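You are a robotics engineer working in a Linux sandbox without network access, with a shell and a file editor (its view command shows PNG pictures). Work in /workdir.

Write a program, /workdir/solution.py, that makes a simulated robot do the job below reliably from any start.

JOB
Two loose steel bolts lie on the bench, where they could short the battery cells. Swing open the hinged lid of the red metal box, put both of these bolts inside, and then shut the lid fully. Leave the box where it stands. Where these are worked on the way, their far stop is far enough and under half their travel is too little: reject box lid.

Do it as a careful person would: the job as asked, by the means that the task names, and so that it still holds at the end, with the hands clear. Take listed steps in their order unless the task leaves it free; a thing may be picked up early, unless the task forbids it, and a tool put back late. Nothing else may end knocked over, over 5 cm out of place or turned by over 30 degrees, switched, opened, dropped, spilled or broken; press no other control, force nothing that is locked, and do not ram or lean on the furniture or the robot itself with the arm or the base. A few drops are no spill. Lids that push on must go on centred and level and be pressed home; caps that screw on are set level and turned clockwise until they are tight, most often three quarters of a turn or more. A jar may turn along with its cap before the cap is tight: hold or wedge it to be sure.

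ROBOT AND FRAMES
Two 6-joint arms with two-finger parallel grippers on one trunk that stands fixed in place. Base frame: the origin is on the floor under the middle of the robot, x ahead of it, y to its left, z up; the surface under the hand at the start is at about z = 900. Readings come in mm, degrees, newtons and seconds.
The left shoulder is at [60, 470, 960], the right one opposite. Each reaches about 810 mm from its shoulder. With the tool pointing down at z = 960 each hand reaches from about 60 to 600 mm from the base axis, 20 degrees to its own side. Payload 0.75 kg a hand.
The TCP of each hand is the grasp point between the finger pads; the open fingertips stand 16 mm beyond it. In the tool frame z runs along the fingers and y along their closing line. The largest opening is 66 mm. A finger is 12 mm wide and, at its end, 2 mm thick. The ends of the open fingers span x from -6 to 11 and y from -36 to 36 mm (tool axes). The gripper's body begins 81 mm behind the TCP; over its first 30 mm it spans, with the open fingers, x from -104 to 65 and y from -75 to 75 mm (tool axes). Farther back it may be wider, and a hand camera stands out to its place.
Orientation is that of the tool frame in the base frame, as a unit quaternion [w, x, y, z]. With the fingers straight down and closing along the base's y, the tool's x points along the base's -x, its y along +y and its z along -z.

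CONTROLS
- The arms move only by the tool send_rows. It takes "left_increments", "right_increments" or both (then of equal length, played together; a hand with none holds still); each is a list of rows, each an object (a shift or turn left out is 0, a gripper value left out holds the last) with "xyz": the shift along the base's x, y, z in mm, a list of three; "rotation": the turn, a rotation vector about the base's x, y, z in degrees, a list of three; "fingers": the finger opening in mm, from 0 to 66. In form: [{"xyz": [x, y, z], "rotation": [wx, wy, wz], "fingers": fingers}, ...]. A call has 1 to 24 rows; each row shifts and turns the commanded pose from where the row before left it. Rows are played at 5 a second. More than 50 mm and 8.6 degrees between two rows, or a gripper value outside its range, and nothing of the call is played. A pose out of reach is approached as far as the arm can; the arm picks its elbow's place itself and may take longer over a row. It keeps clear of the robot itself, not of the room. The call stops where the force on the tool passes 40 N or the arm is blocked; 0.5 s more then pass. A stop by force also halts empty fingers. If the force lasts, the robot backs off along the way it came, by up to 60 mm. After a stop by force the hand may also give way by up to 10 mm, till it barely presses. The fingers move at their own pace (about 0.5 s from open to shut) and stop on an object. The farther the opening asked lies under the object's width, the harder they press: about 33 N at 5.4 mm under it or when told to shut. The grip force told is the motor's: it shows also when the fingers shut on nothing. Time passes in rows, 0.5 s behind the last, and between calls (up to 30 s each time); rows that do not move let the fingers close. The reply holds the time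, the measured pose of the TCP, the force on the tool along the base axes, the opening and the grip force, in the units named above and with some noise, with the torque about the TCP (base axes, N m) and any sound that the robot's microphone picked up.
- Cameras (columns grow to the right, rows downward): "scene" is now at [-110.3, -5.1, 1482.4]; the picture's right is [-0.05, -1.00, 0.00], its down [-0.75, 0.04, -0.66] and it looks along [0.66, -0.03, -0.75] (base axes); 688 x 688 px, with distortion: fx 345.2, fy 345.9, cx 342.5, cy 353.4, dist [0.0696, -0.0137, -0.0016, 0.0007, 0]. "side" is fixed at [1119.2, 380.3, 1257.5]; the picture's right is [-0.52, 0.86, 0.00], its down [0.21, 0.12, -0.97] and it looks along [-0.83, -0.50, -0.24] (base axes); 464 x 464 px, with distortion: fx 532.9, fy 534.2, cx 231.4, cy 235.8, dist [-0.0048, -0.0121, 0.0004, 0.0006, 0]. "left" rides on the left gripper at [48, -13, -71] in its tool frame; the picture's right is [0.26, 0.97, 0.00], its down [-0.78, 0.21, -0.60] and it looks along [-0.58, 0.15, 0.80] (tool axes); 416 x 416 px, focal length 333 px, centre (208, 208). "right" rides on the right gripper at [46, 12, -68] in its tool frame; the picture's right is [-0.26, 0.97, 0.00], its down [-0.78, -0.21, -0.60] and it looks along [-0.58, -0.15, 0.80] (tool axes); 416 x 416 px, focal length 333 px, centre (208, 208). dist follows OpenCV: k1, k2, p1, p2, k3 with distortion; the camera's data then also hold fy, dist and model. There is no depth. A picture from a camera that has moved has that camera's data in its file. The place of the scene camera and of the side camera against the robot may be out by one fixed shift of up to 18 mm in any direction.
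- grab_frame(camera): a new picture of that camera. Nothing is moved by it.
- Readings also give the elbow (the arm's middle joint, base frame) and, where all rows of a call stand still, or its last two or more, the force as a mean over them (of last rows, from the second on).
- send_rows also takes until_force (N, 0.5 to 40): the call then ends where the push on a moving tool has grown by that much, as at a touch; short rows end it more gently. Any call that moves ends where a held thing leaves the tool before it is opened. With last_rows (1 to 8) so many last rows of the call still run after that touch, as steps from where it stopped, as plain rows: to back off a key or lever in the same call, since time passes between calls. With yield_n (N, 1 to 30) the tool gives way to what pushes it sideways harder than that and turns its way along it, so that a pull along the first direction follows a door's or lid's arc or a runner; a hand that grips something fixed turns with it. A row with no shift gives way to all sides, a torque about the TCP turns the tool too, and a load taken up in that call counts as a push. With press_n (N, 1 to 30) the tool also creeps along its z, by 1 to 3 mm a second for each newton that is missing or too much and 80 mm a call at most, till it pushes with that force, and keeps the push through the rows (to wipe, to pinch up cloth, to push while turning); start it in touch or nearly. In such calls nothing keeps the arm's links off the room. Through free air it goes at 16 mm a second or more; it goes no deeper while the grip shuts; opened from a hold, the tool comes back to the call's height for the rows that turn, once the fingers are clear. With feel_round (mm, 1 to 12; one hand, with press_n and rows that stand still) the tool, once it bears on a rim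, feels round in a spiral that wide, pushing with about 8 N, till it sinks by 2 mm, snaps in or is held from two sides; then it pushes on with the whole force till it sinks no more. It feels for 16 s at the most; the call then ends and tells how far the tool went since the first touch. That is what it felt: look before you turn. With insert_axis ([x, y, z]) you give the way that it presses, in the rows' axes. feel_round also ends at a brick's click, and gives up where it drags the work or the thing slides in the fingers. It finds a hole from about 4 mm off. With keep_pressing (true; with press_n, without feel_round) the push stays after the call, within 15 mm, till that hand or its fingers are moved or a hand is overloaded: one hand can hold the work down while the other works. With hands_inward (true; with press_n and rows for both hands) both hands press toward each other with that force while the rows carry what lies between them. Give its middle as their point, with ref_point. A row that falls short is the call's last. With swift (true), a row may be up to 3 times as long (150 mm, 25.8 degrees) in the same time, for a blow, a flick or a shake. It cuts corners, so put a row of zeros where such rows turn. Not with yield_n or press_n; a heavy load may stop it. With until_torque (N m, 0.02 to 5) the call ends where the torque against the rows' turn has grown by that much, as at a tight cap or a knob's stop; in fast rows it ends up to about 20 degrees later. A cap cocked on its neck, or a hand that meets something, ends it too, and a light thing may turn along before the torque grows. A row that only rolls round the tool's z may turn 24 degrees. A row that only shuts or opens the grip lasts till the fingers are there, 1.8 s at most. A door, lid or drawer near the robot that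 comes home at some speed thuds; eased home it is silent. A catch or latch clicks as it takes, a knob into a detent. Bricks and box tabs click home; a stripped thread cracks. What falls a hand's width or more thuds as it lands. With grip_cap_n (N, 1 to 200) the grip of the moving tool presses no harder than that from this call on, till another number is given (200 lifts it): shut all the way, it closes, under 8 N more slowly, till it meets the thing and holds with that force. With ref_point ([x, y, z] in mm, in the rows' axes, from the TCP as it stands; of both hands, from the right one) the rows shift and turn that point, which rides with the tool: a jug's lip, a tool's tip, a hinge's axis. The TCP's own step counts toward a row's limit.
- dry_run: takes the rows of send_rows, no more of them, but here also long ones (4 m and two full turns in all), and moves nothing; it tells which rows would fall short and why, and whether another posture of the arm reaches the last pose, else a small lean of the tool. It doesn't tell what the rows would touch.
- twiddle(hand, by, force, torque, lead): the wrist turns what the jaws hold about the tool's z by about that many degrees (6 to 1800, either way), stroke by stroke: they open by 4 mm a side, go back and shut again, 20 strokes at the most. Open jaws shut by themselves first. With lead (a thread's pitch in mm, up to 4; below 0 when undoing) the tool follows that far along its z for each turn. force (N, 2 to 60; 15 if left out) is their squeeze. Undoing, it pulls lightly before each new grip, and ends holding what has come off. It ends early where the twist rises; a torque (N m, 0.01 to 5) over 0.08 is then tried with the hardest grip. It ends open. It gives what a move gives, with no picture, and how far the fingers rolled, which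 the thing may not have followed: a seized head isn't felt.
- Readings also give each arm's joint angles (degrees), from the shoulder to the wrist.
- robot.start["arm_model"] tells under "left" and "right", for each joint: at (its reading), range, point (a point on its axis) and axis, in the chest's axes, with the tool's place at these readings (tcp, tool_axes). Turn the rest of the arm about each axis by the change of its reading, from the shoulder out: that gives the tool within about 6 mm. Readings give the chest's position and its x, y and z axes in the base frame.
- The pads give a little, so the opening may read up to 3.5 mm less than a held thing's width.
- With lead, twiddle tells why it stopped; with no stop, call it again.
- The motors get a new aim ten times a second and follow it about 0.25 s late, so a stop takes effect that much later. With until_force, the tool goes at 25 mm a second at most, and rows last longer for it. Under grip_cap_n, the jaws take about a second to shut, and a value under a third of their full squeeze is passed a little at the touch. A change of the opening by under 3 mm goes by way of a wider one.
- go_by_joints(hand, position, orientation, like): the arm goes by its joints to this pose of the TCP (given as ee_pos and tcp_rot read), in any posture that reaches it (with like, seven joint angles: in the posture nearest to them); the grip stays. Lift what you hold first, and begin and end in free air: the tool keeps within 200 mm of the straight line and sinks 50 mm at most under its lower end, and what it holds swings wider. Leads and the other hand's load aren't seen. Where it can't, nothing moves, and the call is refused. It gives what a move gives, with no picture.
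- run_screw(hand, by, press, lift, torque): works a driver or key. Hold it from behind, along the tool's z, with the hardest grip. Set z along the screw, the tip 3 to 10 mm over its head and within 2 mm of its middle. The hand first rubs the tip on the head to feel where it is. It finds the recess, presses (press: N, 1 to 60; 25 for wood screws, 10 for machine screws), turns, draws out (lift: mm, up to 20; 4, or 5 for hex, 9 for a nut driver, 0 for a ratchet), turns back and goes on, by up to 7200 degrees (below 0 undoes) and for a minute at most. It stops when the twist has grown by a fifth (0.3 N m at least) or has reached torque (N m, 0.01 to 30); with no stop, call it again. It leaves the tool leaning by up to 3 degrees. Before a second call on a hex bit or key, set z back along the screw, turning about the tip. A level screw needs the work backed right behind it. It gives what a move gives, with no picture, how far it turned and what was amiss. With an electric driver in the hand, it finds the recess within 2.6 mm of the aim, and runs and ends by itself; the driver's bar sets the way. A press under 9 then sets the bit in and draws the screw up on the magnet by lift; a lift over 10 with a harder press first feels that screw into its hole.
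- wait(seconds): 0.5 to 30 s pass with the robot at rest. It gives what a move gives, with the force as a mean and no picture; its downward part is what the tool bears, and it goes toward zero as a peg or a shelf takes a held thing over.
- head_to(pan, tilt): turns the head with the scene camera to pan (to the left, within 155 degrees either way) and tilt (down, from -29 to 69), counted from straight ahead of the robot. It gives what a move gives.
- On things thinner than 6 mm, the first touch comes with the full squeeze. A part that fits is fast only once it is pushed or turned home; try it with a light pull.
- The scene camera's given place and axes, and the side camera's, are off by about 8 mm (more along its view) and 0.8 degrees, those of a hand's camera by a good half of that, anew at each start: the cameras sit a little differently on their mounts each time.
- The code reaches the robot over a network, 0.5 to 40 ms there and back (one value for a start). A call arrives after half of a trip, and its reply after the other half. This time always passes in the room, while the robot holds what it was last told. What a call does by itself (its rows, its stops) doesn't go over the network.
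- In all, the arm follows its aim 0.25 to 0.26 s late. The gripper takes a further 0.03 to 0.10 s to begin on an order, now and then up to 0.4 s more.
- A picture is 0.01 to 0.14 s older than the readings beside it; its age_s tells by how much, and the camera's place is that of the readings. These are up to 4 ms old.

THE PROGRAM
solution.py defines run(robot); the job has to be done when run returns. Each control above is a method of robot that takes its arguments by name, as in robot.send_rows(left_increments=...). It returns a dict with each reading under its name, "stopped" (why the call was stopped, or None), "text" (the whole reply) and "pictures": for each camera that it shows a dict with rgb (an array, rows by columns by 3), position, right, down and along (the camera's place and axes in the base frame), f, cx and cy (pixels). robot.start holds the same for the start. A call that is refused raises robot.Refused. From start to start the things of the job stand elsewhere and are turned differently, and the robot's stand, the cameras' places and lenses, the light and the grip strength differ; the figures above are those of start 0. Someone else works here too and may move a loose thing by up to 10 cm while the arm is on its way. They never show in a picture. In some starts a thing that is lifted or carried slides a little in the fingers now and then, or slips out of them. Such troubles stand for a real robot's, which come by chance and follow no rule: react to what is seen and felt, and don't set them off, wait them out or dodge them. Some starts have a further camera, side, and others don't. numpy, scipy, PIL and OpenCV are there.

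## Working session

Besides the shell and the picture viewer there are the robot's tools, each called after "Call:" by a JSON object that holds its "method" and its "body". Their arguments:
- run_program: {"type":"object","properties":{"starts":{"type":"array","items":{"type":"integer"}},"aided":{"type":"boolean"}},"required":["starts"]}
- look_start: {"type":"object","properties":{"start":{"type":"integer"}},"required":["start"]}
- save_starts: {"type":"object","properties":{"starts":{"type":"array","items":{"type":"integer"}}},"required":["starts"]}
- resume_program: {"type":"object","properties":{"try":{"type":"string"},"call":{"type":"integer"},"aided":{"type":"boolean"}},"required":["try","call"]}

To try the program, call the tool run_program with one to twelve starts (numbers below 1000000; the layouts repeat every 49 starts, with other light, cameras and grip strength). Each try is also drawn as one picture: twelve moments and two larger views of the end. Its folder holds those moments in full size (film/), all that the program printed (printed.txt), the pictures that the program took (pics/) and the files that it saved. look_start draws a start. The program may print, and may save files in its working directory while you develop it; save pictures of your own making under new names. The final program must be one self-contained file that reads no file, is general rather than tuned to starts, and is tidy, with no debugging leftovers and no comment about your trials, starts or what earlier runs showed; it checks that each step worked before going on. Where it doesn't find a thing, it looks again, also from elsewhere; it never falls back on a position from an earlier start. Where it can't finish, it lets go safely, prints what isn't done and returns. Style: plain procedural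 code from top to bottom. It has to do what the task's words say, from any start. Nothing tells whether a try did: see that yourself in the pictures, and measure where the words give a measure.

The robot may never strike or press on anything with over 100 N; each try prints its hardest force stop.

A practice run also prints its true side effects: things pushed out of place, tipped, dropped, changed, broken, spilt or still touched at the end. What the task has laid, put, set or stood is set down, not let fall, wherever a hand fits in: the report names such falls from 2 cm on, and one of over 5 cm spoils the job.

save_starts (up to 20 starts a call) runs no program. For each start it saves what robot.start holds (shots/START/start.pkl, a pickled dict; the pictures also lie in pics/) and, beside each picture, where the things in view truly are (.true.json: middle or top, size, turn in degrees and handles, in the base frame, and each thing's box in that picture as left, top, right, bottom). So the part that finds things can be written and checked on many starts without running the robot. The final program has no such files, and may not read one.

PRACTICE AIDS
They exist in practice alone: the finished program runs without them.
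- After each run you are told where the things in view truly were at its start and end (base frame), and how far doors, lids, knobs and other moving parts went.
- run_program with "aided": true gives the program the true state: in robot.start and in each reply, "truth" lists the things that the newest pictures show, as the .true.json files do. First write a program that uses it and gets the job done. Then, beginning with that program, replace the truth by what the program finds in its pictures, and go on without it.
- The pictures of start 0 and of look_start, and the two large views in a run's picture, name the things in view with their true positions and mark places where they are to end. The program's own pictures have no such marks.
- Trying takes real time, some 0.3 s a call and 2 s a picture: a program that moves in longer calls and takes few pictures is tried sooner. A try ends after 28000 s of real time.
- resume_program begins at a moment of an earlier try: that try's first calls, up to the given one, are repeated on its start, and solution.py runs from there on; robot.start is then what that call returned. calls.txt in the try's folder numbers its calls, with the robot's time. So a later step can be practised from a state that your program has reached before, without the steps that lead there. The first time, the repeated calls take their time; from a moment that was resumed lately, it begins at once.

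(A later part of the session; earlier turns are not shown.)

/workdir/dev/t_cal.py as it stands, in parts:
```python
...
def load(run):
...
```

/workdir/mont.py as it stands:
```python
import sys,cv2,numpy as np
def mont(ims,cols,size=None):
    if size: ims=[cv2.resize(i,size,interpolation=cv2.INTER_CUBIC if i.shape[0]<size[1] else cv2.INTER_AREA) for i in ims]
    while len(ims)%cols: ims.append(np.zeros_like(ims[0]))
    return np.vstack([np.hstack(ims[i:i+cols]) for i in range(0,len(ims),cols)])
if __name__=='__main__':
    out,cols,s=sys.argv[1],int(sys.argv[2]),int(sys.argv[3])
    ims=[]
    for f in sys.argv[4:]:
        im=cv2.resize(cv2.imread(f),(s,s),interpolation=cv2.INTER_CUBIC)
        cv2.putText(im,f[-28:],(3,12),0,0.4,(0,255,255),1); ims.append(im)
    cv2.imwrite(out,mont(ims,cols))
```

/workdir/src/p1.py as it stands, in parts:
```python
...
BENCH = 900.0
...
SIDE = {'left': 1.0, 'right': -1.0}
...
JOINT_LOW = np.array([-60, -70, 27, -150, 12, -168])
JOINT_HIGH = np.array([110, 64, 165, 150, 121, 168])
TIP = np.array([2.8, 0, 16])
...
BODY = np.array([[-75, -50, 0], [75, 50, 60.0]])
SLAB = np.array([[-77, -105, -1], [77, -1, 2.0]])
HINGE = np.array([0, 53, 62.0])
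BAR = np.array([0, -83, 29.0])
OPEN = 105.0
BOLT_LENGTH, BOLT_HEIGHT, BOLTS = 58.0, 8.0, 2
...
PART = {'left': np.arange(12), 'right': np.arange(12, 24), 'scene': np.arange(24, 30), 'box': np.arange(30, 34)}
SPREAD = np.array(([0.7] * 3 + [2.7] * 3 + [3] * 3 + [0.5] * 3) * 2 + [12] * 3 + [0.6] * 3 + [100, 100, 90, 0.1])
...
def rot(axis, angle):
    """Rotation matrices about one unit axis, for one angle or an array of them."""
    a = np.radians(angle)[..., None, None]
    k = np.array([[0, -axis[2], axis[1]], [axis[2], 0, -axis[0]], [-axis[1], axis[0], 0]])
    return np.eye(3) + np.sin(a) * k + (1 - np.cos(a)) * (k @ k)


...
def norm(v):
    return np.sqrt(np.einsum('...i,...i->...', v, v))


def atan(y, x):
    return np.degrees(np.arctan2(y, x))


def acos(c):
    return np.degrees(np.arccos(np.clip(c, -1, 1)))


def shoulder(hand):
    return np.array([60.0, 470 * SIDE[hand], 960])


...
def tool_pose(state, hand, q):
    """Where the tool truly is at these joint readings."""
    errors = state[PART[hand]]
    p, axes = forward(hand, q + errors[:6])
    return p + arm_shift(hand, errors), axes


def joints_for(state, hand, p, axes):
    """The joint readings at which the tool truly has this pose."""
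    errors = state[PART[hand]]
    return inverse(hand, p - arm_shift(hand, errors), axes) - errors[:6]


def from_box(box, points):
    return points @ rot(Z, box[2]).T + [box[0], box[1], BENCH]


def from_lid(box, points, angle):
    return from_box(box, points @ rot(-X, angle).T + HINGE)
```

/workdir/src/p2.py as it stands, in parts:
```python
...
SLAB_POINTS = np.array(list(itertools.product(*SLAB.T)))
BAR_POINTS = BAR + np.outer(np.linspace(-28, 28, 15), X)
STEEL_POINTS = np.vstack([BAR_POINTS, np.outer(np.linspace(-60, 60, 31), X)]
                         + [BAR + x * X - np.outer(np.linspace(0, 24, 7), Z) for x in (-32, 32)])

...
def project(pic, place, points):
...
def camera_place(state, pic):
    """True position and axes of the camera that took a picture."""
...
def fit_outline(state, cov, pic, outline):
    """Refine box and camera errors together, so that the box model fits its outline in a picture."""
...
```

View /workdir/my/a.png

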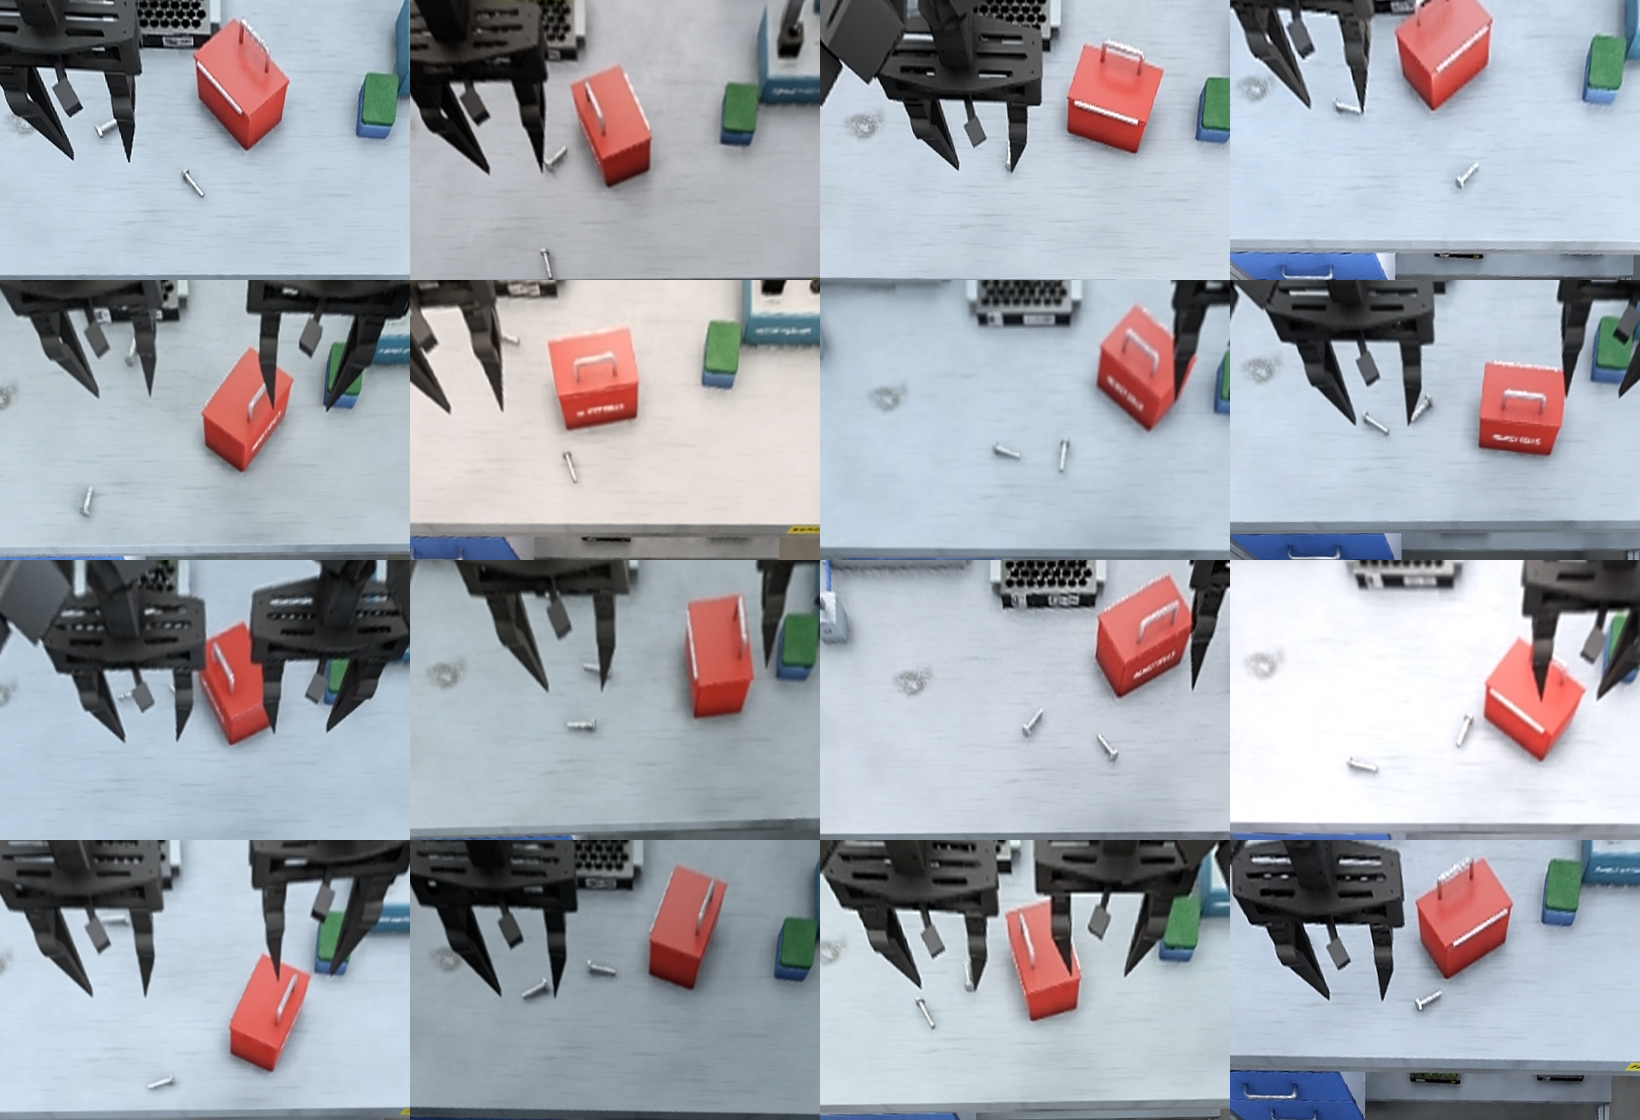

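```bash
cd /workdir && cat > src/p3.py <<'E'

# ---------------------------------------------------------------- planning

DOWN = np.diag([-1.0, 1, -1])
FINGER_Z = np.array([16, 9, 2, -6, -14, -22, -31, -40, -50, -60, -70.0])
FINGER_POINTS = np.array([[np.interp(z, [-55, -4, 16], xs), side * (1e-3 + outer * np.interp(z, [-60, -40, 16], [23, 21, 1])), z]
                          for z in FINGER_Z for xs in ([-20, -8.8, -2.1], [35, 12.6, 7.9])
                          for side in (-1, 1) for outer in (0, 1)])
# Rail, camera, camera bracket and wrist as balls: x, y, z, radius.
HAND_BALLS = np.array([[x, y, -95, 16] for x in (-7, 12) for y in np.linspace(-65, 65, 7)]
                      + [[55, y, -81, 12] for y in (-14, 14)] + [[40, 0, -100, 14]]
                      + [[-84, y, -116, 22] for y in (-8, 8)] + [[-50, 0, -130, 22]]
                      + [[0, 0, z, 33] for z in (-135, -165, -195)])
PICK_WIDTH, FREE_WIDTH, SHANK, BAR_WIDTH = 46.0, 28.0, 11.0, 8.0
LIFT = np.array([0, -1.0, 0, 0, 0, 0])
HOPELESS = 100.0


def block_distance(points, low, high):
    d = np.maximum(np.float32(low) - points, points - np.float32(high))
    return norm(np.maximum(d, 0)) + np.minimum(np.maximum(np.maximum(d[..., 0], d[..., 1]), d[..., 2]), 0)


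def clearance(world, p, axes, width, angle=None, load=None, at_handle=False):
    """Least gap between the hand, with what it holds, and bench, box, lid and loose bolts."""
    box = world['state'][PART['box']]
    angle = box[3] if angle is None else angle
    balls = np.vstack([np.c_[FINGER_POINTS, np.zeros(len(FINGER_POINTS))], HAND_BALLS] + ([] if load is None else [load]))
    spread = np.zeros((len(balls), 3))
    spread[:len(FINGER_POINTS), 1] = np.sign(FINGER_POINTS[:, 1]) / 2
    frame = rot(Z, box[2])
    local = np.float32(balls[:, :3] + spread * np.asarray(width)[..., None, None])
    points = local @ np.float32(np.swapaxes(axes, -1, -2) @ frame) + np.float32((p - from_box(box, 0 * Z)) @ frame)[..., None, :]
    gap = np.maximum(block_distance(points, *BODY), -block_distance(points, BODY[0] + [2, 2, -99], BODY[1] + [-2, -2, 99]))
    may_touch_ground = (balls[:, 2] > -10) | (np.arange(len(balls)) >= len(FINGER_POINTS) + len(HAND_BALLS))
    gap = np.minimum(gap, points[..., 2] + 20 * may_touch_ground)
    on_lid = (points - np.float32(HINGE)) @ np.float32(rot(-X, angle))
    on_lid[..., 0] = abs(on_lid[..., 0])
    gap = np.minimum(gap, block_distance(on_lid, *SLAB))
    gap = np.minimum(gap, block_distance(on_lid, [28 * at_handle, BAR[1] - 4, 0], BAR + [36, 4, 4]))
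    for x, y, yaw in world['bolts']:
        on_bolt = (points - np.float32([x - box[0], y - box[1], 0] @ frame)) @ np.float32(rot(Z, yaw - box[2]))
        gap = np.minimum(gap, block_distance(on_bolt, [-26, -6, 0], [26, 6, 14]))
    return (gap - balls[:, 3]).min(-1)


def gap_cost(gap, wanted, least):
    return (np.maximum(wanted - gap, 0) / 3) ** 2 + np.where(gap < least, HOPELESS + 5 * (least - gap), 0)


def posture_cost(q):
    """Small for easy postures, larger near a straight elbow or wrist, hopeless beyond a joint's range."""
    beyond = np.maximum(np.maximum(JOINT_LOW - q, q - JOINT_HIGH), 0).sum(-1)
    ease = (np.maximum(62 - q[..., 2], 0) / 14) ** 2 + (np.maximum(30 - q[..., 4], 0) / 12) ** 2 + (q[..., 3] / 90) ** 2
    return np.where(beyond > 0, HOPELESS + 3 * beyond, 0) + ease


def search(cost, low, high):
    """The parameters of least cost within bounds, by sampling ever closer around the best ones."""
    rng = np.random.default_rng(0)
    low, high = np.array(low, float), np.array(high, float)
    tries = rng.uniform(low, high, (1500, len(low)))
    costs = cost(tries)
    for size in 0.15 * 0.75 ** np.arange(10):
        best = np.argsort(costs)[:int(3 + 200 * size)]
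        more = np.clip(tries[rng.choice(best, 250)] + rng.normal(0, size, (250, len(low))) * (high - low), low, high)
        tries, costs = np.vstack([tries[best], more]), np.r_[costs[best], cost(more)]
    return tries[costs.argmin()], costs.min()


def leaning(yaw, across, along, flip=0):
    """Tool axes that point down, leaned across and along a level line, the fingers closing across that line."""
    return rot(Z, yaw) @ rot(X, across) @ rot(Y, along) @ DOWN @ rot(Z, 180.0 * (np.asarray(flip) > 0))


def way_in(world, hand, p, axes, back, rise):
    """Joint angles on the way down to a pose, from `rise` above it and `back` behind it along the fingers."""
    goal = joints_for(world['state'], hand, p, axes)
    above = joints_for(world['state'], hand, p - axes[..., 2] * np.asarray(back)[..., None], axes)
    above = above + LIFT * np.degrees(rise / norm(p - shoulder(hand)))[..., None]
    return goal[..., None, :] + (above - goal)[..., None, :] * np.array([1, 0.7, 0.4, 0.18, 0])[:, None]


def way_cost(world, hand, way, width, wanted, least, **more):
    gap = clearance(world, *tool_pose(world['state'], hand, way), width, **more)
    return posture_cost(way).max(-1) + gap_cost(gap.min(-1), wanted, least)


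def plan_view(world, hand, target, distance, near, unlike=()):
    """Joint angles from which the hand camera sees a point, close to `near` and turned unlike earlier views."""
    state = world['state']
    position, mount = world['mount'][hand]
    ray = mount @ [0, -0.26, 0.966]

    def joints(u):
        axes = leaning(u[..., 0], u[..., 1], u[..., 2])
        p = target - (axes @ (position + ray * u[..., 3:])[..., None])[..., 0]
        return joints_for(state, hand, p, axes), p, axes

    def cost(u):
        q, p, axes = joints(u)
        sight = axes @ ray
        total = posture_cost(q) + gap_cost(clearance(world, p, axes, 66), 45, 25) + gap_cost(p[:, 2] - BENCH, 70, 40)
        total += (acos(-sight[:, 2]) / 25) ** 2 + ((u[:, 3] - distance) / 40) ** 2 + (norm(q - near) / 80) ** 2
        total += (np.maximum(p[:, 0] - target[0], 0) / 30) ** 2
        total += HOPELESS * hidden(state, target, target - sight * u[:, 3:]) * (target[2] < BENCH + 20)
        for other in unlike:
            total += 12 * np.exp(-(norm(q - other) / 75) ** 2)
        return total

    u, least = search(cost, [-180, -80, -80, distance - 20], [180, 80, 80, distance + 220])
    return joints(u)[0], least


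def hidden(state, target, eyes):
    """Whether the box or its lid stands between a point and each eye."""
    box = state[PART['box']]
    rays = (eyes - target) / norm(eyes - target)[..., None]
    points = (target + rays[..., None, :] * np.arange(30, 260, 10)[:, None] - from_box(box, 0 * Z)) @ rot(Z, box[2])
    walls = np.maximum(block_distance(points, *BODY), -block_distance(points, BODY[0] + [2, 2, -99], BODY[1] + [-2, -2, 99]))
    lid = block_distance((points - HINGE) @ rot(-X, box[3]), SLAB[0], SLAB[1] + 15 * Z)
    return np.minimum(walls, lid).min(-1) < 20


def plan_pick(world, hand, bolt, angle=None):
    """How to take a bolt off the bench, with the fingertips on the bench on either side of its shank."""
    centre = np.array([bolt[0], bolt[1], BENCH + BOLT_HEIGHT])
    others = dict(world, bolts=[b for b in world['bolts'] if norm(b[:2] - bolt[:2]) > 8])

    def pose(u, width):
        axes = leaning(bolt[2] + u[..., 0], u[..., 1], u[..., 2], u[..., 3])
        slant = abs(axes[..., 2, :])
        depth = (BOLT_HEIGHT - 5 * slant[..., 0] - SHANK / 2 * slant[..., 1]) / slant[..., 2]
        p = centre - axes @ TIP + axes[..., 2] * depth[..., None] + Z * (width - SHANK) / 2 * slant[..., 1:2]
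        return p, axes

    def cost(u):
        way = way_in(world, hand, *pose(u, PICK_WIDTH), u[:, 4], 70)
        return way_cost(others, hand, way, PICK_WIDTH, 14, 4, angle=angle) + ((u / [16, 10, 30, 9, 40]) ** 2).sum(1)

    u, least = search(cost, [-45, -25, -52, -1, 0], [45, 25, 52, 1, 70])
    p, axes = pose(u, SHANK)
    line = centre + np.outer([-27, -14, 0, 14, 27], rot(Z, bolt[2] + u[0])[:, 0])
    return {'hand': hand, 'cost': least, 'u': u, 'way': way_in(world, hand, *pose(u, PICK_WIDTH), u[4], 70),
            'shut': joints_for(world['state'], hand, p, axes), 'load': np.c_[(line - p) @ axes, np.full(5, BOLT_HEIGHT)]}


def plan_stow(world, hand, load):
    """How to bring a held bolt as near to the floor of the open box as the hand fits."""
    box = world['state'][PART['box']]
    lowest = np.vstack([load, [[x, y, TIP[2], 0] for x in (-2, 8) for y in (-FREE_WIDTH / 2, FREE_WIDTH / 2)]])

    def pose(u):
        axes = leaning(u[..., 3], u[..., 4], u[..., 5])
        below = (axes[..., 2, :] @ (lowest[:, :3] - load[2, :3]).T - lowest[:, 3]).min(-1)
        centre = from_box(box, u[..., :3]) - Z * below[..., None]
        return centre - axes @ load[2, :3], axes, centre

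    def cost(u):
        p, axes, centre = pose(u)
        fall = centre[:, 2] - BENCH - 2 - BOLT_HEIGHT
        total = way_cost(world, hand, way_in(world, hand, p, axes, u[:, 6], 90), FREE_WIDTH, 13, 4, angle=OPEN, load=load)
        return total + (fall / 7) ** 2 + HOPELESS * (fall > 42) + ((u / [90, 50, 99, 9999, 40, 60, 60]) ** 2).sum(1)

    u, least = search(cost, [-62, -38, 4, -180, -60, -70, 0], [62, 38, 45, 180, 60, 70, 70])
    p, axes, centre = pose(u)
    return {'cost': least, 'u': u, 'way': way_in(world, hand, p, axes, u[6], 90), 'centre': centre}


LID_ANGLES = np.array([0, 0, 10, 20, 30, 40, 52, 62, 72, 82, 92, OPEN])


def lid_poses(box, u, fork, angles=LID_ANGLES):
    """Tool poses and finger openings along the lid's arc.

    The fingers hold the handle bar where the arm can follow it all the way. Otherwise (fork) one finger
    lifts the bar from below, and the lid's free edge then rides between the two fingers.
    """
    t = LID_ANGLES / OPEN
    across = u[..., :3] @ np.array([(1 - t) ** 2, 2 * t * (1 - t), t ** 2])
    axes = leaning(box[2], across, u[..., 3:4] + u[..., 4:5] * t, u[..., 5:6])
    slope = np.radians(angles + across - 90)
    sin, cos, tan = np.sin(slope), np.cos(slope), np.tan(slope)
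    if fork:
        wide = np.interp(LID_ANGLES, [0, 30], [52, 42])
        hook = np.array([BAR[1] + 16 * cos + (11 + wide / 2) * sin - 18 * (np.arange(len(t)) == 0),
                         BAR[2] + 16 * sin - (11 + wide / 2) * cos, wide + 0 * sin])
        overlap = np.interp(LID_ANGLES, [40, 52, OPEN], [33, 21, 14])
        wide = np.minimum((17 + overlap * abs(tan)) / cos, 66)
        cage = np.array([SLAB[0, 1] + overlap + wide / 2 * abs(sin), overlap / 2 * tan, wide])
        y, z, width = hook + (cage - hook) * np.interp(LID_ANGLES, [20, 40], [0, 1])
        grip = TIP
    else:
        y, z, width = BAR[1] + 0 * sin, BAR[2] + 0 * sin, BAR_WIDTH + 0 * sin
        grip = TIP - 13 * Z
    on_lid = np.stack([0 * y, y, z], -1)[..., None]
    return from_box(box, (rot(-X, angles) @ on_lid)[..., 0] + HINGE) - axes @ grip, axes, width


def plan_lid(world, hand, fork):
    state = world['state']

    def cost(u):
        p, axes, width = lid_poses(state[PART['box']], u, fork)
        q = joints_for(state, hand, p, axes)
        total = posture_cost(q).max(1) + (abs(np.diff(q, axis=1)).max((1, 2)) / 15) ** 2
        total += (u[:, 3] / 40) ** 2 + (u[:, 4] / 20) ** 2 + ((u[:, 0] + u[:, 2] - 2 * u[:, 1]) / 80) ** 2
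        if fork:
            start = way_in(world, hand, p[:, 0], axes[:, 0], 25, 45)
            return total + way_cost(world, hand, start, 52, 8, 3, angle=0) + ((u[:, 0] - 47) / 5) ** 2 + (u[:, 2] / 25) ** 2 + 6
        total += gap_cost(clearance(world, p[:, 3::3], axes[:, 3::3], BAR_WIDTH, LID_ANGLES[3::3], at_handle=True).min(1), 11, 5)
        for end in (0, -1):
            way = way_in(world, hand, p[:, end], axes[:, end], 35, 25)[:, ::2]
            gap = clearance(world, *tool_pose(state, hand, way), FREE_WIDTH, LID_ANGLES[end], at_handle=True)
            total += gap_cost(gap.min(1), 9, 2)
        return total

    bounds = ([40, 35, 10, -35, -30, -1], [55, 55, 46, 35, 30, 1]) if fork else ([-70, -95, -110, -65, -30, -1], [70, 70, 10, 65, 30, 1])
    u, least = search(cost, *bounds)
    return {'hand': hand, 'fork': fork, 'u': u, 'cost': least}

E
cat > dev/layouts.py <<'E'
import json,pickle
def layout(s):
    T=[]
    for c in ('scene','side','left','right'):
        try: d=json.load(open(f'shots/{s}/pics/000_{c}.true.json'))
        except FileNotFoundError: continue
        for t in (d if isinstance(d,list) else d['things']):
            if not any(t['name']==o['name'] and t['centre']==o['centre'] for o in T): T.append(t)
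    N={t['name']:t for t in T}; ax=N['reject box lid']['axis']
    return np.array([*N['reject box']['centre'][:2],atan(-ax[1],-ax[0]),0.]),[np.array([*t['centre'][:2],t['yaw']],float) for t in T if t['name']=='bolt']
E
cat > dev/t_plan.py <<'E'
exec(''.join(open(f).read() for f in ['src/p1.py','src/p2.py','src/p3.py','dev/layouts.py']))
import time,sys
np.set_printoptions(suppress=True,linewidth=220,formatter={'float':lambda x:f'{x:.0f}'})
for s in range(int(sys.argv[1]),49,2):
    box,bolts=layout(s); st=np.zeros(34); st[30:]=box; W=dict(state=st,bolts=bolts); t=time.time()
    P=[plan_lid(W,h,f) for h in SIDE for f in (False,True)]; b=min(P,key=lambda p:p['cost'])
    q=joints_for(st,b['hand'],*lid_poses(box,b['u'],b['fork'])[:2])
    print(s,len(bolts),np.array([p['cost'] for p in P]),b['hand'][0],'FORK' if b['fork'] else 'grip',b['u'][:5],b['u'][5]>0,'elbow',int(q[:,2].min()),'pitch',int(q[:,4].min()),f'{time.time()-t:.1f}')
E
export OMP_NUM_THREADS=1 OPENBLAS_NUM_THREADS=1; python3 dev/t_plan.py 0 > /tmp/a0 & python3 dev/t_plan.py 1 > /tmp/a1; wait; sort -n /tmp/a0 /tmp/a1
```

```text
0 2 [4 4576 116 276] l grip [-69 -57 -36 2 0] True elbow 38 pitch 18 2.8
1 2 [4 8 0 715] r grip [-25 -37 -35 -0 -0] True elbow 83 pitch 53 3.4
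2 2 [1 14 314 9] l grip [-68 -77 -84 -12 -5] False elbow 59 pitch 72 2.5
3 2 [552 12 3 1088] r grip [-62 -78 -90 27 -3] True elbow 48 pitch 45 3.3
4 2 [8 14 0 489] r grip [-24 -35 -35 -0 -0] False elbow 89 pitch 54 2.6
5 2 [11 914 685 15] l grip [-54 -93 -102 -37 1] False elbow 31 pitch 50 3.3
6 2 [193 4466 1 987] r grip [-70 -74 -75 -1 1] False elbow 58 pitch 62 3.0
7 2 [534 607 1 2124] r grip [-58 -52 -35 2 -1] True elbow 59 pitch 39 2.5
8 2 [7 7 1 7229] r grip [-61 -54 -35 1 -1] False elbow 55 pitch 28 2.6
9 2 [12 973 272 4583] l grip [-53 -95 -89 37 -2] True elbow 29 pitch 49 2.5
10 2 [327 4385 154 9] r FORK [47 42 29 -20 -11] False elbow 53 pitch 36 2.6
11 2 [2050 444 130 9] r FORK [47 35 18 30 13] True elbow 53 pitch 46 2.7
12 2 [3 383 682 12] l grip [-66 -77 -87 -22 -6] False elbow 49 pitch 65 2.6
13 2 [141 9 2 5271] r grip [-70 -63 -37 1 -1] False elbow 51 pitch 25 3.2
14 2 [3 4803 128 8] l grip [-67 -61 -37 -19 3] True elbow 45 pitch 25 3.1
15 2 [267 10 793 353] l FORK [47 46 36 -20 -12] False elbow 53 pitch 33 2.5
16 2 [2 4970 2 1152] r grip [-66 -76 -84 -19 3] False elbow 53 pitch 48 3.3
17 2 [2033 1292 137 11] r FORK [48 35 14 35 13] True elbow 47 pitch 45 2.7
18 2 [2041 1044 12 8] r FORK [47 35 16 21 11] True elbow 53 pitch 52 3.3
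19 2 [389 11 0 470] r grip [-24 -35 -35 1 -0] False elbow 93 pitch 52 2.8
20 2 [2020 591 1 237] r grip [-68 -80 -83 14 2] False elbow 61 pitch 67 3.0
21 2 [612 258 131 8] r FORK [46 36 23 12 8] True elbow 53 pitch 40 3.0
22 2 [149 894 563 10] r FORK [46 47 45 8 -6] True elbow 53 pitch 26 2.8
23 2 [3 4756 9 8] l grip [-70 -61 -37 -5 1] False elbow 44 pitch 22 3.2
24 2 [757 216 2 707] r grip [-65 -79 -97 23 1] True elbow 49 pitch 57 2.7
25 2 [1 1214 0 10] r grip [-21 -32 -35 -8 1] False elbow 58 pitch 74 3.4
26 2 [659 186 3 1201] r grip [-61 -78 -88 28 -5] True elbow 48 pitch 42 2.9
27 2 [238 4438 127 8] r FORK [47 35 18 -16 -11] False elbow 53 pitch 50 2.7
28 2 [989 348 118 9] r FORK [47 35 14 28 13] True elbow 53 pitch 49 3.3
29 2 [151 264 0 1782] r grip [-25 -34 -35 -0 0] False elbow 63 pitch 43 3.1
30 2 [586 1229 713 12] r FORK [45 43 46 10 -6] True elbow 42 pitch 23 2.9
31 2 [940 427 195 9] r FORK [47 38 27 22 13] True elbow 53 pitch 37 2.6
32 2 [935 359 1 510] r grip [-68 -75 -84 15 4] True elbow 54 pitch 65 2.5
33 2 [2 4891 0 8] r grip [-20 -28 -36 -8 -0] False elbow 59 pitch 76 2.5
34 2 [157 1324 646 15] r FORK [46 43 46 -6 -13] True elbow 33 pitch 25 2.5
35 2 [1 1714 1 1227] r grip [-70 -75 -77 -3 3] False elbow 56 pitch 57 2.5
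36 2 [1 990 234 9] l grip [-68 -78 -83 -10 1] False elbow 54 pitch 57 2.5
37 2 [9 1323 198 8] r FORK [46 37 26 4 -1] False elbow 53 pitch 28 2.4
38 2 [271 11 3 4772] r grip [-66 -61 -38 22 -2] False elbow 45 pitch 23 2.4
39 2 [193 1905 481 12] r FORK [46 49 46 -15 -15] True elbow 44 pitch 27 3.1
40 2 [2 1865 126 8] l grip [-65 -59 -38 -22 2] False elbow 53 pitch 29 2.5
41 2 [5 4579 391 14] l grip [-66 -62 -43 -23 5] True elbow 37 pitch 24 2.8
42 2 [528 12 1 957] r grip [-69 -79 -79 8 -2] True elbow 55 pitch 59 2.5
43 2 [153 9 975 441] l FORK [47 38 28 -23 -14] False elbow 53 pitch 36 3.0
44 2 [152 791 859 231] l grip [-27 -67 -75 -54 -4] False elbow 28 pitch 36 2.5
45 2 [114 988 1 6164] r grip [-61 -51 -35 0 -0] True elbow 50 pitch 23 2.9
46 2 [0 8168 145 12] l grip [-53 -48 -35 0 -1] False elbow 61 pitch 30 2.8
47 2 [2 584 774 213] l grip [-66 -76 -83 -21 -3] False elbow 53 pitch 59 2.6
48 2 [110 9 0 1949] r grip [-30 -36 -35 0 0] True elbow 59 pitch 45 2.7
```

```bash
cd /workdir && cat > /tmp/t.py <<'E'
exec(''.join(open(f).read() for f in ['src/p1.py','src/p2.py','src/p3.py','dev/layouts.py']))
np.set_printoptions(suppress=True,linewidth=220,formatter={'float':lambda x:f'{x:.0f}'})
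for s in (44,5,9,34,22,39,30,15,43):
    box,bolts=layout(s)
    print(s,box,[(h,int(norm(box[:2]-shoulder(h)[:2])),int((box[2]+90-atan(*(box[:2]-shoulder(h)[:2])[::-1])+180)%360-180)) for h in SIDE],bolts)
E
python3 /tmp/t.py
```

```text
44 [576 -54 -43 0] [('left', 735, 92), ('right', 662, 8)] [array([509, 143, -101]), array([303, 188, -83])]
5 [549 -54 -34 0] [('left', 716, 102), ('right', 642, 15)] [array([487, 175, -32]), array([388, 163, 134])]
9 [646 51 131 0] [('left', 720, -103), ('right', 784, 178)] [array([561, 248, -102]), array([428, 3, -42])]
34 [581 -93 -35 0] [('left', 767, 102), ('right', 643, 19)] [array([566, 106, 102]), array([487, 131, -109])]
22 [527 -103 -45 0] [('left', 739, 96), ('right', 593, 7)] [array([477, 83, -179]), array([374, 174, 21])]
39 [588 -89 -19 0] [('left', 768, 117), ('right', 651, 34)] [array([536, 77, -99]), array([491, 213, 114])]
30 [601 -172 -61 0] [('left', 839, 79), ('right', 617, 0)] [array([471, 43, -36]), array([420, -107, 34])]
15 [550 84 -79 0] [('left', 623, 49), ('right', 739, -37)] [array([671, 271, -106]), array([409, 138, -163])]
43 [553 89 -71 0] [('left', 623, 57), ('right', 745, -29)] [array([393, 111, 90]), array([322, 207, -3])]
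```

```bash
cd /workdir && python3 - <<'E'
s=open('src/p3.py').read()
s=s.replace("on_lid = np.stack([0 * y, y, z], -1)[..., None]","on_lid = np.stack([u[..., 6:] + 0 * y, y, z], -1)[..., None]")
s=s.replace("""([40, 35, 10, -35, -30, -1], [55, 55, 46, 35, 30, 1]) if fork else ([-70, -95, -110, -65, -30, -1], [70, 70, 10, 65, 30, 1])""","""([40, 35, 10, -35, -30, -1, -6], [55, 55, 46, 35, 30, 1, 6]) if fork else ([-70, -110, -130, -72, -30, -1, -16], [70, 70, 10, 72, 30, 1, 16])""")
s=s.replace("((u[:, 0] + u[:, 2] - 2 * u[:, 1]) / 80) ** 2\n","((u[:, 0] + u[:, 2] - 2 * u[:, 1]) / 80) ** 2 + (u[:, 6] / 10) ** 2\n")
s=s.replace("""            total += gap_cost(gap.min(1), 9, 2)
        return total
""","""            total += gap_cost(gap.min(1), 9, 2)
        return total + (u[:, 0] / 50) ** 2
""")
s=s.replace("""    may_touch_ground = (balls[:, 2] > -10) | (np.arange(len(balls)) >= len(FINGER_POINTS) + len(HAND_BALLS))
    gap = np.minimum(gap, points[..., 2] + 20 * may_touch_ground)
""","")
s=s.replace("""    return (gap - balls[:, 3]).min(-1)
""","""    body = slice(len(FINGER_POINTS), len(FINGER_POINTS) + len(HAND_BALLS))
    height = (points[..., body, 2] - HAND_BALLS[:, 3]).min(-1)
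    return np.minimum((gap - balls[:, 3]).min(-1), height / 3)
""")
open('src/p3.py','w').write(s)
E
cat > /tmp/t.py <<'E'
exec(''.join(open(f).read() for f in ['src/p1.py','src/p2.py','src/p3.py','dev/layouts.py']))
np.set_printoptions(suppress=True,linewidth=220,formatter={'float':lambda x:f'{x:.0f}'})
for s in (44,5,9,34,22):
    box,bolts=layout(s); st=np.zeros(34); st[30:]=box; W=dict(state=st,bolts=bolts)
    b=plan_lid(W,'left',False); p,a,w=lid_poses(box,b['u'],False); q=joints_for(st,'left',p,a)
    print(s,int(b['cost']),b['u'],'elbow',q[:,2],'pitch',q[:,4],'gap',clearance(W,p,a,8,LID_ANGLES,at_handle=True),clearance(W,p,a,28,LID_ANGLES,at_handle=True)[[0,-1]])
E
python3 /tmp/t.py
```

```text
44 144 [12 3 -65 -66 4 -0 3] elbow [50 50 48 47 45 44 42 40 39 37 36 34] pitch [21 21 22 23 25 26 29 31 33 36 39 43] gap [1 1 1 1 1 1 1 1 1 1 1 1] [8 4]
5 9 [-51 -78 -100 -41 1 -1 8] elbow [34 34 35 36 36 37 38 38 38 39 39 38] pitch [44 44 45 46 47 49 51 53 55 57 59 61] gap [7 7 7 7 7 7 7 7 7 7 7 7] [7 12]
9 9 [-49 -77 -104 43 -3 1 -7] elbow [36 36 37 38 38 39 40 41 42 42 42 42] pitch [41 41 41 43 44 46 48 50 52 55 57 61] gap [6 6 6 6 6 6 6 6 6 6 6 7] [7 12]
34 145 [-23 -58 -67 -68 10 -0 3] elbow [29 29 30 30 31 32 32 33 33 33 32 31] pitch [23 23 23 23 23 24 26 27 29 32 34 37] gap [0 0 1 1 1 1 1 1 1 1 1 1] [6 6]
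22 140 [-6 -32 -65 -61 0 -1 3] elbow [41 41 40 40 40 40 40 40 40 40 41 41] pitch [28 28 28 29 29 30 31 32 33 35 36 39] gap [1 1 1 1 1 1 1 1 1 1 1 1] [10 5]
```

```bash
cd /workdir && cat > /tmp/v.py <<'E'
__name__='x'
exec(open('dev/t_cal.py').read())
from mont import mont
ims=[]
for run in ['007_start47','007_start2']:
    box,pics=load(run)
    st=np.zeros(34); st[30:]=box; sp=SPREAD.copy(); sp[30:33]=1; cov=np.diag(sp**2)
    for pic in pics: st,cov,g,z=fit_outline(st,cov,pic,pic['E'])
    sc=[abs((lambda d:d/norm(d))((camera_place(st,p)[0]-from_lid(box,BAR,0))@rot(Z,box[2]))[1]) for p in pics]
    for i in np.argsort(sc)[::-1][:3]:
        pic=pics[i]
        g=np.array([[[x,-30,z] for x in np.arange(-50,50,.2)] for z in np.arange(105,50,-.2)])
        im=cv2.remap(pic['rgb'],project(pic,camera_place(st,pic),from_box(st[30:],g)).astype(np.float32),None,cv2.INTER_CUBIC)[...,::-1].copy()
        for x in range(0,500,50): im[:,x]=(0,160,0)
        for y in range(25,275,50): im[y]=(0,160,0)
        ims.append(im)
cv2.imwrite('my/a.png',np.vstack([np.hstack(ims[:3]),np.hstack(ims[3:])]))
E
python3 /tmp/v.py
```

```text
(no output)
```

View /workdir/my/a.png

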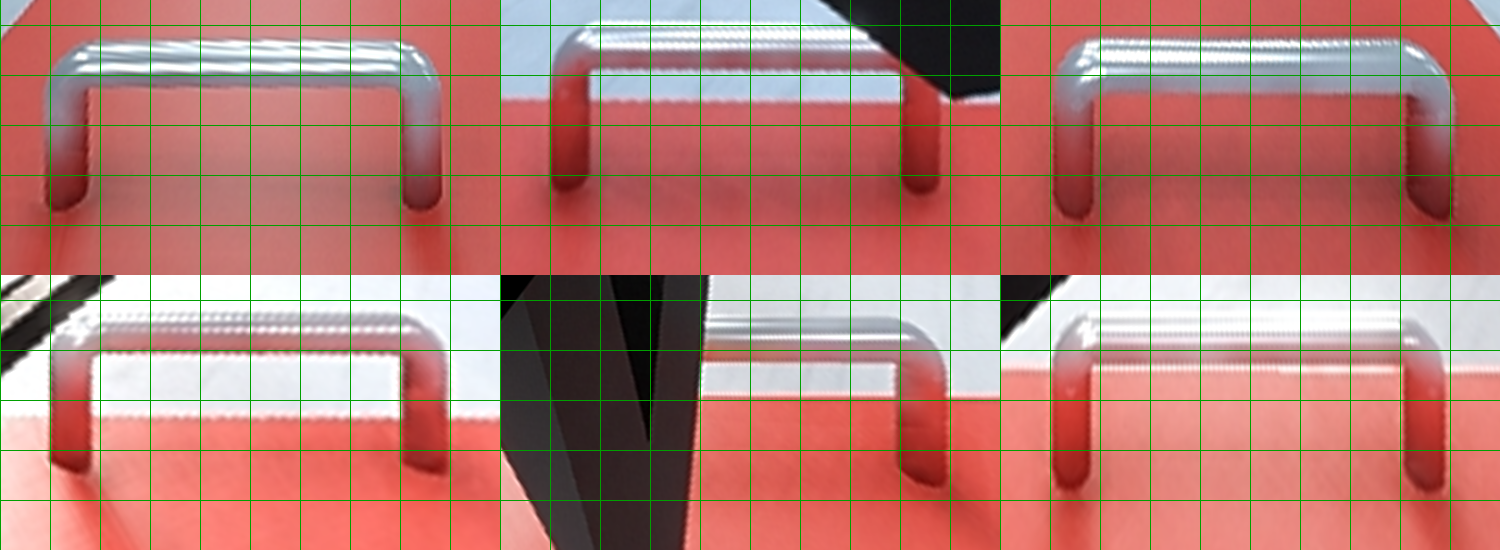

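```bash
cd /workdir && sed -i 's/\[28 \* at_handle, BAR\[1\] - 4, 0\], BAR + \[36, 4, 4\]/[32 * at_handle, BAR[1] - 4, 0], BAR + [39, 4, 4]/' src/p3.py && sed -i 's/np.linspace(-28, 28, 15)/np.linspace(-32, 32, 17)/; s/for x in (-32, 32)\]/for x in (-35, 35)]/' src/p2.py && python3 /tmp/t.py && cat > dev/t_plan2.py <<'E'
exec(''.join(open(f).read() for f in ['src/p1.py','src/p2.py','src/p3.py','dev/layouts.py']))
import time,sys
np.set_printoptions(suppress=True,linewidth=220,formatter={'float':lambda x:f'{x:.0f}'})
for s in range(int(sys.argv[1]),49,2):
    box,bolts=layout(s); st=np.zeros(34); st[30:]=box; st[33]=OPEN; W=dict(state=st,bolts=bolts); t=time.time(); out=''
    for b in bolts:
        out+=' |'
        for h in SIDE:
            p=plan_pick(W,h,b)
            if p['cost']>100:
                c=plan_pick(W,h,b,0)['cost']; out+=f' {h[0]}:-'+(f'(shut {c:.0f})' if c<100 else ''); continue
            w=plan_stow(dict(W,bolts=[]),h,p['load']); out+=f" {h[0]}:{p['cost']:.0f}{p['u'][:3] if p['cost']>5 else ''}>"+(f"{w['cost']:.0f},fall{w['centre'][2]-910:.0f}" if w['cost']<100 else 'X')
    print(s,out,f'{time.time()-t:.0f}s')
E
export OMP_NUM_THREADS=1 OPENBLAS_NUM_THREADS=1; python3 dev/t_plan2.py 0 > /tmp/a0 & python3 dev/t_plan2.py 1 > /tmp/a1; wait; sort -n /tmp/a0 /tmp/a1
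```

```text
44 137 [-3 -34 -65 -60 -0 -0 -0] elbow [46 46 45 44 43 42 40 39 38 37 36 35] pitch [26 26 27 28 30 32 34 36 38 40 42 44] gap [1 1 1 1 1 1 1 1 1 1 1 1] [10 5]
5 9 [-48 -73 -92 -44 2 -0 12] elbow [37 37 37 37 38 38 39 40 40 40 40 40] pitch [40 40 41 42 43 45 47 48 50 52 54 57] gap [7 7 7 7 7 7 7 7 7 7 7 8] [7 11]
9 8 [-51 -80 -112 41 -3 0 -4] elbow [34 34 35 36 37 38 39 39 40 40 40 39] pitch [44 44 45 46 47 49 51 54 56 59 61 65] gap [7 7 7 7 7 7 7 7 8 8 8 8] [7 9]
34 141 [-17 -53 -81 -66 13 -0 -0] elbow [27 27 28 28 29 30 30 31 31 31 31 29] pitch [27 27 27 27 27 28 29 31 33 36 39 42] gap [1 1 1 1 1 1 1 1 1 1 1 1] [8 9]
22 136 [1 -32 -67 -58 -0 -1 -0] elbow [36 36 36 36 36 36 37 37 37 38 38 39] pitch [35 35 35 35 35 35 36 37 38 39 40 43] gap [1 1 1 1 1 1 1 1 1 1 1 1] [10 6]
0  | l:0>X r:- | l:0>X r:1>10,fall12 3s
1  | l:0>3,fall9 r:- | l:0>3,fall7 r:5>1,fall5 3s
2  | l:0>2,fall9 r:- | l:0>2,fall8 r:14[-5 -8 47]>6,fall14 3s
3  | l:0>6,fall11 r:- | l:0>5,fall10 r:6[19 -14 36]>21,fall20 3s
4  | l:4>5,fall9 r:12[1 7 46]>8,fall18 | l:0>13,fall17 r:20[32 25 -42]>5,fall11 3s
5  | l:0>X r:- | l:0>X r:13[-26 -23 -36]>7,fall15 3s
6  | l:0>X r:- | l:0>X r:9[17 17 -37]>8,fall13 3s
7  | l:3>X r:12[12 23 -41]>X | l:0>X r:- 3s
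8  | l:6[-19 -13 -33]>6,fall16 r:- | l:2>3,fall12 r:- 3s
9  | l:0>X r:- | l:0>X r:2>X 3s
10  | l:1>X r:- | l:0>X r:- 3s
11  | l:0>X r:12[20 23 -37]>4,fall12 | l:0>X r:2>9,fall18 3s
12  | l:1>5,fall10 r:- | l:0>7,fall12 r:- 3s
13  | l:0>3,fall8 r:- | l:0>4,fall12 r:- 3s
14  | l:0>X r:- | l:0>X r:1>5,fall14 3s
15  | l:6[20 16 -28]>2,fall5 r:- | l:0>3,fall8 r:6[13 -13 37]>X 3s
16  | l:3>X r:- | l:0>X r:1>34,fall33 3s
17  | l:4>X r:- | l:1>X r:1>10,fall16 3s
18  | l:1>X r:1>1,fall5 | l:0>X r:2>2,fall8 3s
19  | l:0>5,fall8 r:28[-39 25 48]>5,fall14 | l:0>4,fall9 r:11[15 -21 38]>3,fall11 3s
20  | l:1>X r:- | l:0>X r:2>2,fall6 3s
21  | l:1>X r:15[-31 -25 -33]>3,fall9 | l:0>X r:22[8 15 52]>6,fall16 3s
22  | l:0>X r:6[16 -13 36]>4,fall11 | l:0>X r:9[14 16 -38]>5,fall10 3s
23  | l:1>X r:- | l:0>X r:7[9 -22 -0]>1,fall5 3s
24  | l:2>10,fall10 r:- | l:0>17,fall20 r:- 3s
25  | l:0>8,fall9 r:- | l:0>10,fall11 r:19[-22 24 44]>8,fall17 4s
26  | l:0>9,fall15 r:18[31 25 -39]>X | l:0>12,fall13 r:1>X 3s
27  | l:0>X r:5[-8 -9 -37]>2,fall10 | l:3>X r:14[-10 -16 -45]>5,fall13 3s
28  | l:2>29,fall32 r:- | l:0>23,fall28 r:4>2,fall8 3s
29  | l:0>36,fall37 r:15[-14 -25 -31]>12,fall18 | l:0>X r:3>8,fall14 3s
30  | l:0>X r:8[25 16 -34]>4,fall9 | l:11[29 -19 35]>X r:0>5,fall10 3s
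31  | l:0>X r:10[24 19 -36]>2,fall8 | l:0>X r:- 4s
32  | l:0>X r:- | l:0>X r:- 3s
33  | l:2>X r:5[6 -2 42]>5,fall12 | l:0>X r:10[-2 8 44]>7,fall17 4s
34  | l:1>X r:-(shut 29) | l:0>X r:12[-3 11 45]>8,fall14 4s
35  | l:1>X r:- | l:0>X r:7[-22 -15 -35]>17,fall24 4s
36  | l:3>10,fall12 r:- | l:0>13,fall20 r:2>2,fall9 4s
37  | l:7[-8 9 40]>X r:-(shut 10) | l:1>X r:12[-27 20 38]>4,fall11 4s
38  | l:4>10,fall19 r:- | l:0>11,fall17 r:- 4s
39  | l:2>X r:17[-28 25 44]>10,fall20 | l:0>X r:- 4s
40  | l:0>X r:- | l:0>X r:- 4s
41  | l:0>X r:- | l:0>X r:1>22,fall27 4s
42  | l:0>3,fall8 r:- | l:0>4,fall9 r:- 4s
43  | l:0>2,fall7 r:2>X | l:0>2,fall7 r:16[29 25 -37]>X 3s
44  | l:0>X r:21[-5 22 49]>15,fall19 | l:0>X r:5>12,fall19 3s
45  | l:0>X r:- | l:0>X r:10[-3 25 5]>X 3s
46  | l:3>X r:- | l:0>X r:- 4s
47  | l:4>8,fall14 r:- | l:0>10,fall16 r:- 3s
48  | l:3>4,fall9 r:- | l:0>6,fall9 r:20[42 -25 37]>36,fall36 4s
```

```bash
cd /workdir && python3 - <<'E'
s=open('src/p3.py').read()
s=s.replace("""    on_lid[..., 0] = abs(on_lid[..., 0])
""","").replace("""    gap = np.minimum(gap, block_distance(on_lid, [32 * at_handle, BAR[1] - 4, 0], BAR + [39, 4, 4]))
""","""    if not at_handle:
        gap = np.minimum(gap, block_distance(on_lid, [-39, BAR[1] - 4, 0], BAR + [39, 4, 4]))
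""")
s=s.replace("""        return total + (u[:, 0] / 50) ** 2
""","""        along = np.radians(u[:, 3:4] + u[:, 4:5] * [0, 1])
        covered = 9 / np.maximum(np.cos(along) - 0.27 * abs(np.sin(along)), 0.01) + np.sign(along) * u[:, 6:]
        return total + (u[:, 0] / 50) ** 2 + gap_cost(31 - covered.max(1), 10, -2)
""")
open('src/p3.py','w').write(s)
E
python3 /tmp/t.py; cat > dev/t_plan3.py <<'E'
exec(''.join(open(f).read() for f in ['src/p1.py','src/p2.py','src/p3.py','dev/layouts.py']))
import time,sys
np.set_printoptions(suppress=True,linewidth=220,formatter={'float':lambda x:f'{x:.0f}'})
for s in [0,7,9,10,16,26,35,40,41,44,45,46,32,38][int(sys.argv[1])::2]:
    box,bolts=layout(s); st=np.zeros(34); st[30:]=box; st[33]=OPEN; W=dict(state=st,bolts=[])
    for h in SIDE:
        if norm(box[:2]-shoulder(h)[:2])>770: continue
        out=[]
        for tp in (-45,-25,0,25,45):
            A=leaning(0,0,tp); load=np.c_[TIP-Z*(8-5*abs(A[2,0]))/abs(A[2,2])+np.outer([-27,-14,0,14,27],A[0]),np.full(5,8)]
            w=plan_stow(W,h,load); out.append(f"{w['cost']:.0f}/{w['centre'][2]-910:.0f}")
        print(s,h[0],int(norm(box[:2]-shoulder(h)[:2])),int((box[2]+90-atan(*(box[:2]-shoulder(h)[:2])[::-1])+180)%360-180),*out)
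E
export OMP_NUM_THREADS=1 OPENBLAS_NUM_THREADS=1; python3 dev/t_plan3.py 0 > /tmp/a0 & python3 dev/t_plan3.py 1 > /tmp/a1; wait; sort -n /tmp/a0 /tmp/a1
```

```text
44 11 [4 -60 -101 -58 -2 -0 9] elbow [33 33 33 33 33 33 33 33 32 32 32 31] pitch [36 36 36 36 37 38 40 41 43 44 46 47] gap [15 15 16 16 16 16 16 16 16 16 16 15] [15 15]
5 3 [-33 -53 -67 -51 -0 -0 0] elbow [49 49 49 49 50 50 51 52 53 54 55 56] pitch [29 29 30 31 32 33 34 35 37 38 40 42] gap [14 14 14 14 14 14 15 14 14 14 14 14] [9 8]
9 3 [-36 -55 -68 52 -1 1 -1] elbow [49 49 49 49 50 51 51 52 53 54 55 56] pitch [27 27 28 29 30 31 33 34 36 37 39 41] gap [14 14 14 14 14 14 15 14 14 14 14 14] [8 8]
34 24 [-46 -64 -62 -56 1 -0 -4] elbow [27 27 27 27 28 28 29 29 30 30 31 32] pitch [30 30 30 31 32 33 35 36 37 38 39 40] gap [3 3 11 15 14 14 15 15 15 14 14 12] [3 7]
22 7 [-24 -60 -111 -55 -1 -1 4] elbow [33 33 34 34 34 35 35 36 37 37 38 38] pitch [35 35 36 36 37 38 40 41 43 45 47 50] gap [14 14 14 14 14 15 15 15 15 15 15 12] [10 12]
0 l 736 175 155/19 155/17 154/18 158/24 159/25
0 r 679 92 11/18 10/16 13/17 11/16 10/15
7 r 653 -149 129/10 130/9 128/19 130/10 130/11
9 l 720 -103 124/18 128/15 40/35 123/13 127/16
10 r 603 51 8/19 5/14 1/6 1/6 3/11
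16 l 717 -155 143/10 145/21 144/14 145/12 139/19
16 r 676 120 21/26 21/22 19/18 20/18 18/22
26 l 678 -30 19/26 13/24 11/15 14/20 11/18
26 r 697 -116 125/8 36/36 127/18 124/16 128/10
32 l 711 -21 126/9 120/18 122/12 122/9 129/13
32 r 635 -109 12/22 6/13 7/9 7/15 7/16
35 l 667 -138 37/36 129/16 130/20 132/11 125/12
35 r 645 130 27/33 19/25 22/27 16/21 17/23
38 l 668 -55 11/16 11/20 9/13 7/13 10/19
38 r 726 -140 134/12 133/10 131/16 132/10 134/21
40 l 699 133 131/9 122/17 131/12 128/13 125/5
40 r 489 30 6/14 5/14 1/5 2/7 4/11
41 l 740 142 142/8 144/11 139/13 137/10 143/26
41 r 711 61 19/26 17/25 22/24 15/18 127/10
44 l 735 92 119/12 128/12 128/12 127/17 125/15
44 r 662 8 17/27 14/25 11/16 12/19 15/24
45 l 721 -103 127/21 126/13 128/23 125/11 126/12
45 r 698 173 151/14 150/13 147/14 152/16 149/10
46 l 653 170 144/8 146/19 136/12 145/15 139/19
46 r 685 81 12/19 18/21 121/13 14/21 12/18
```

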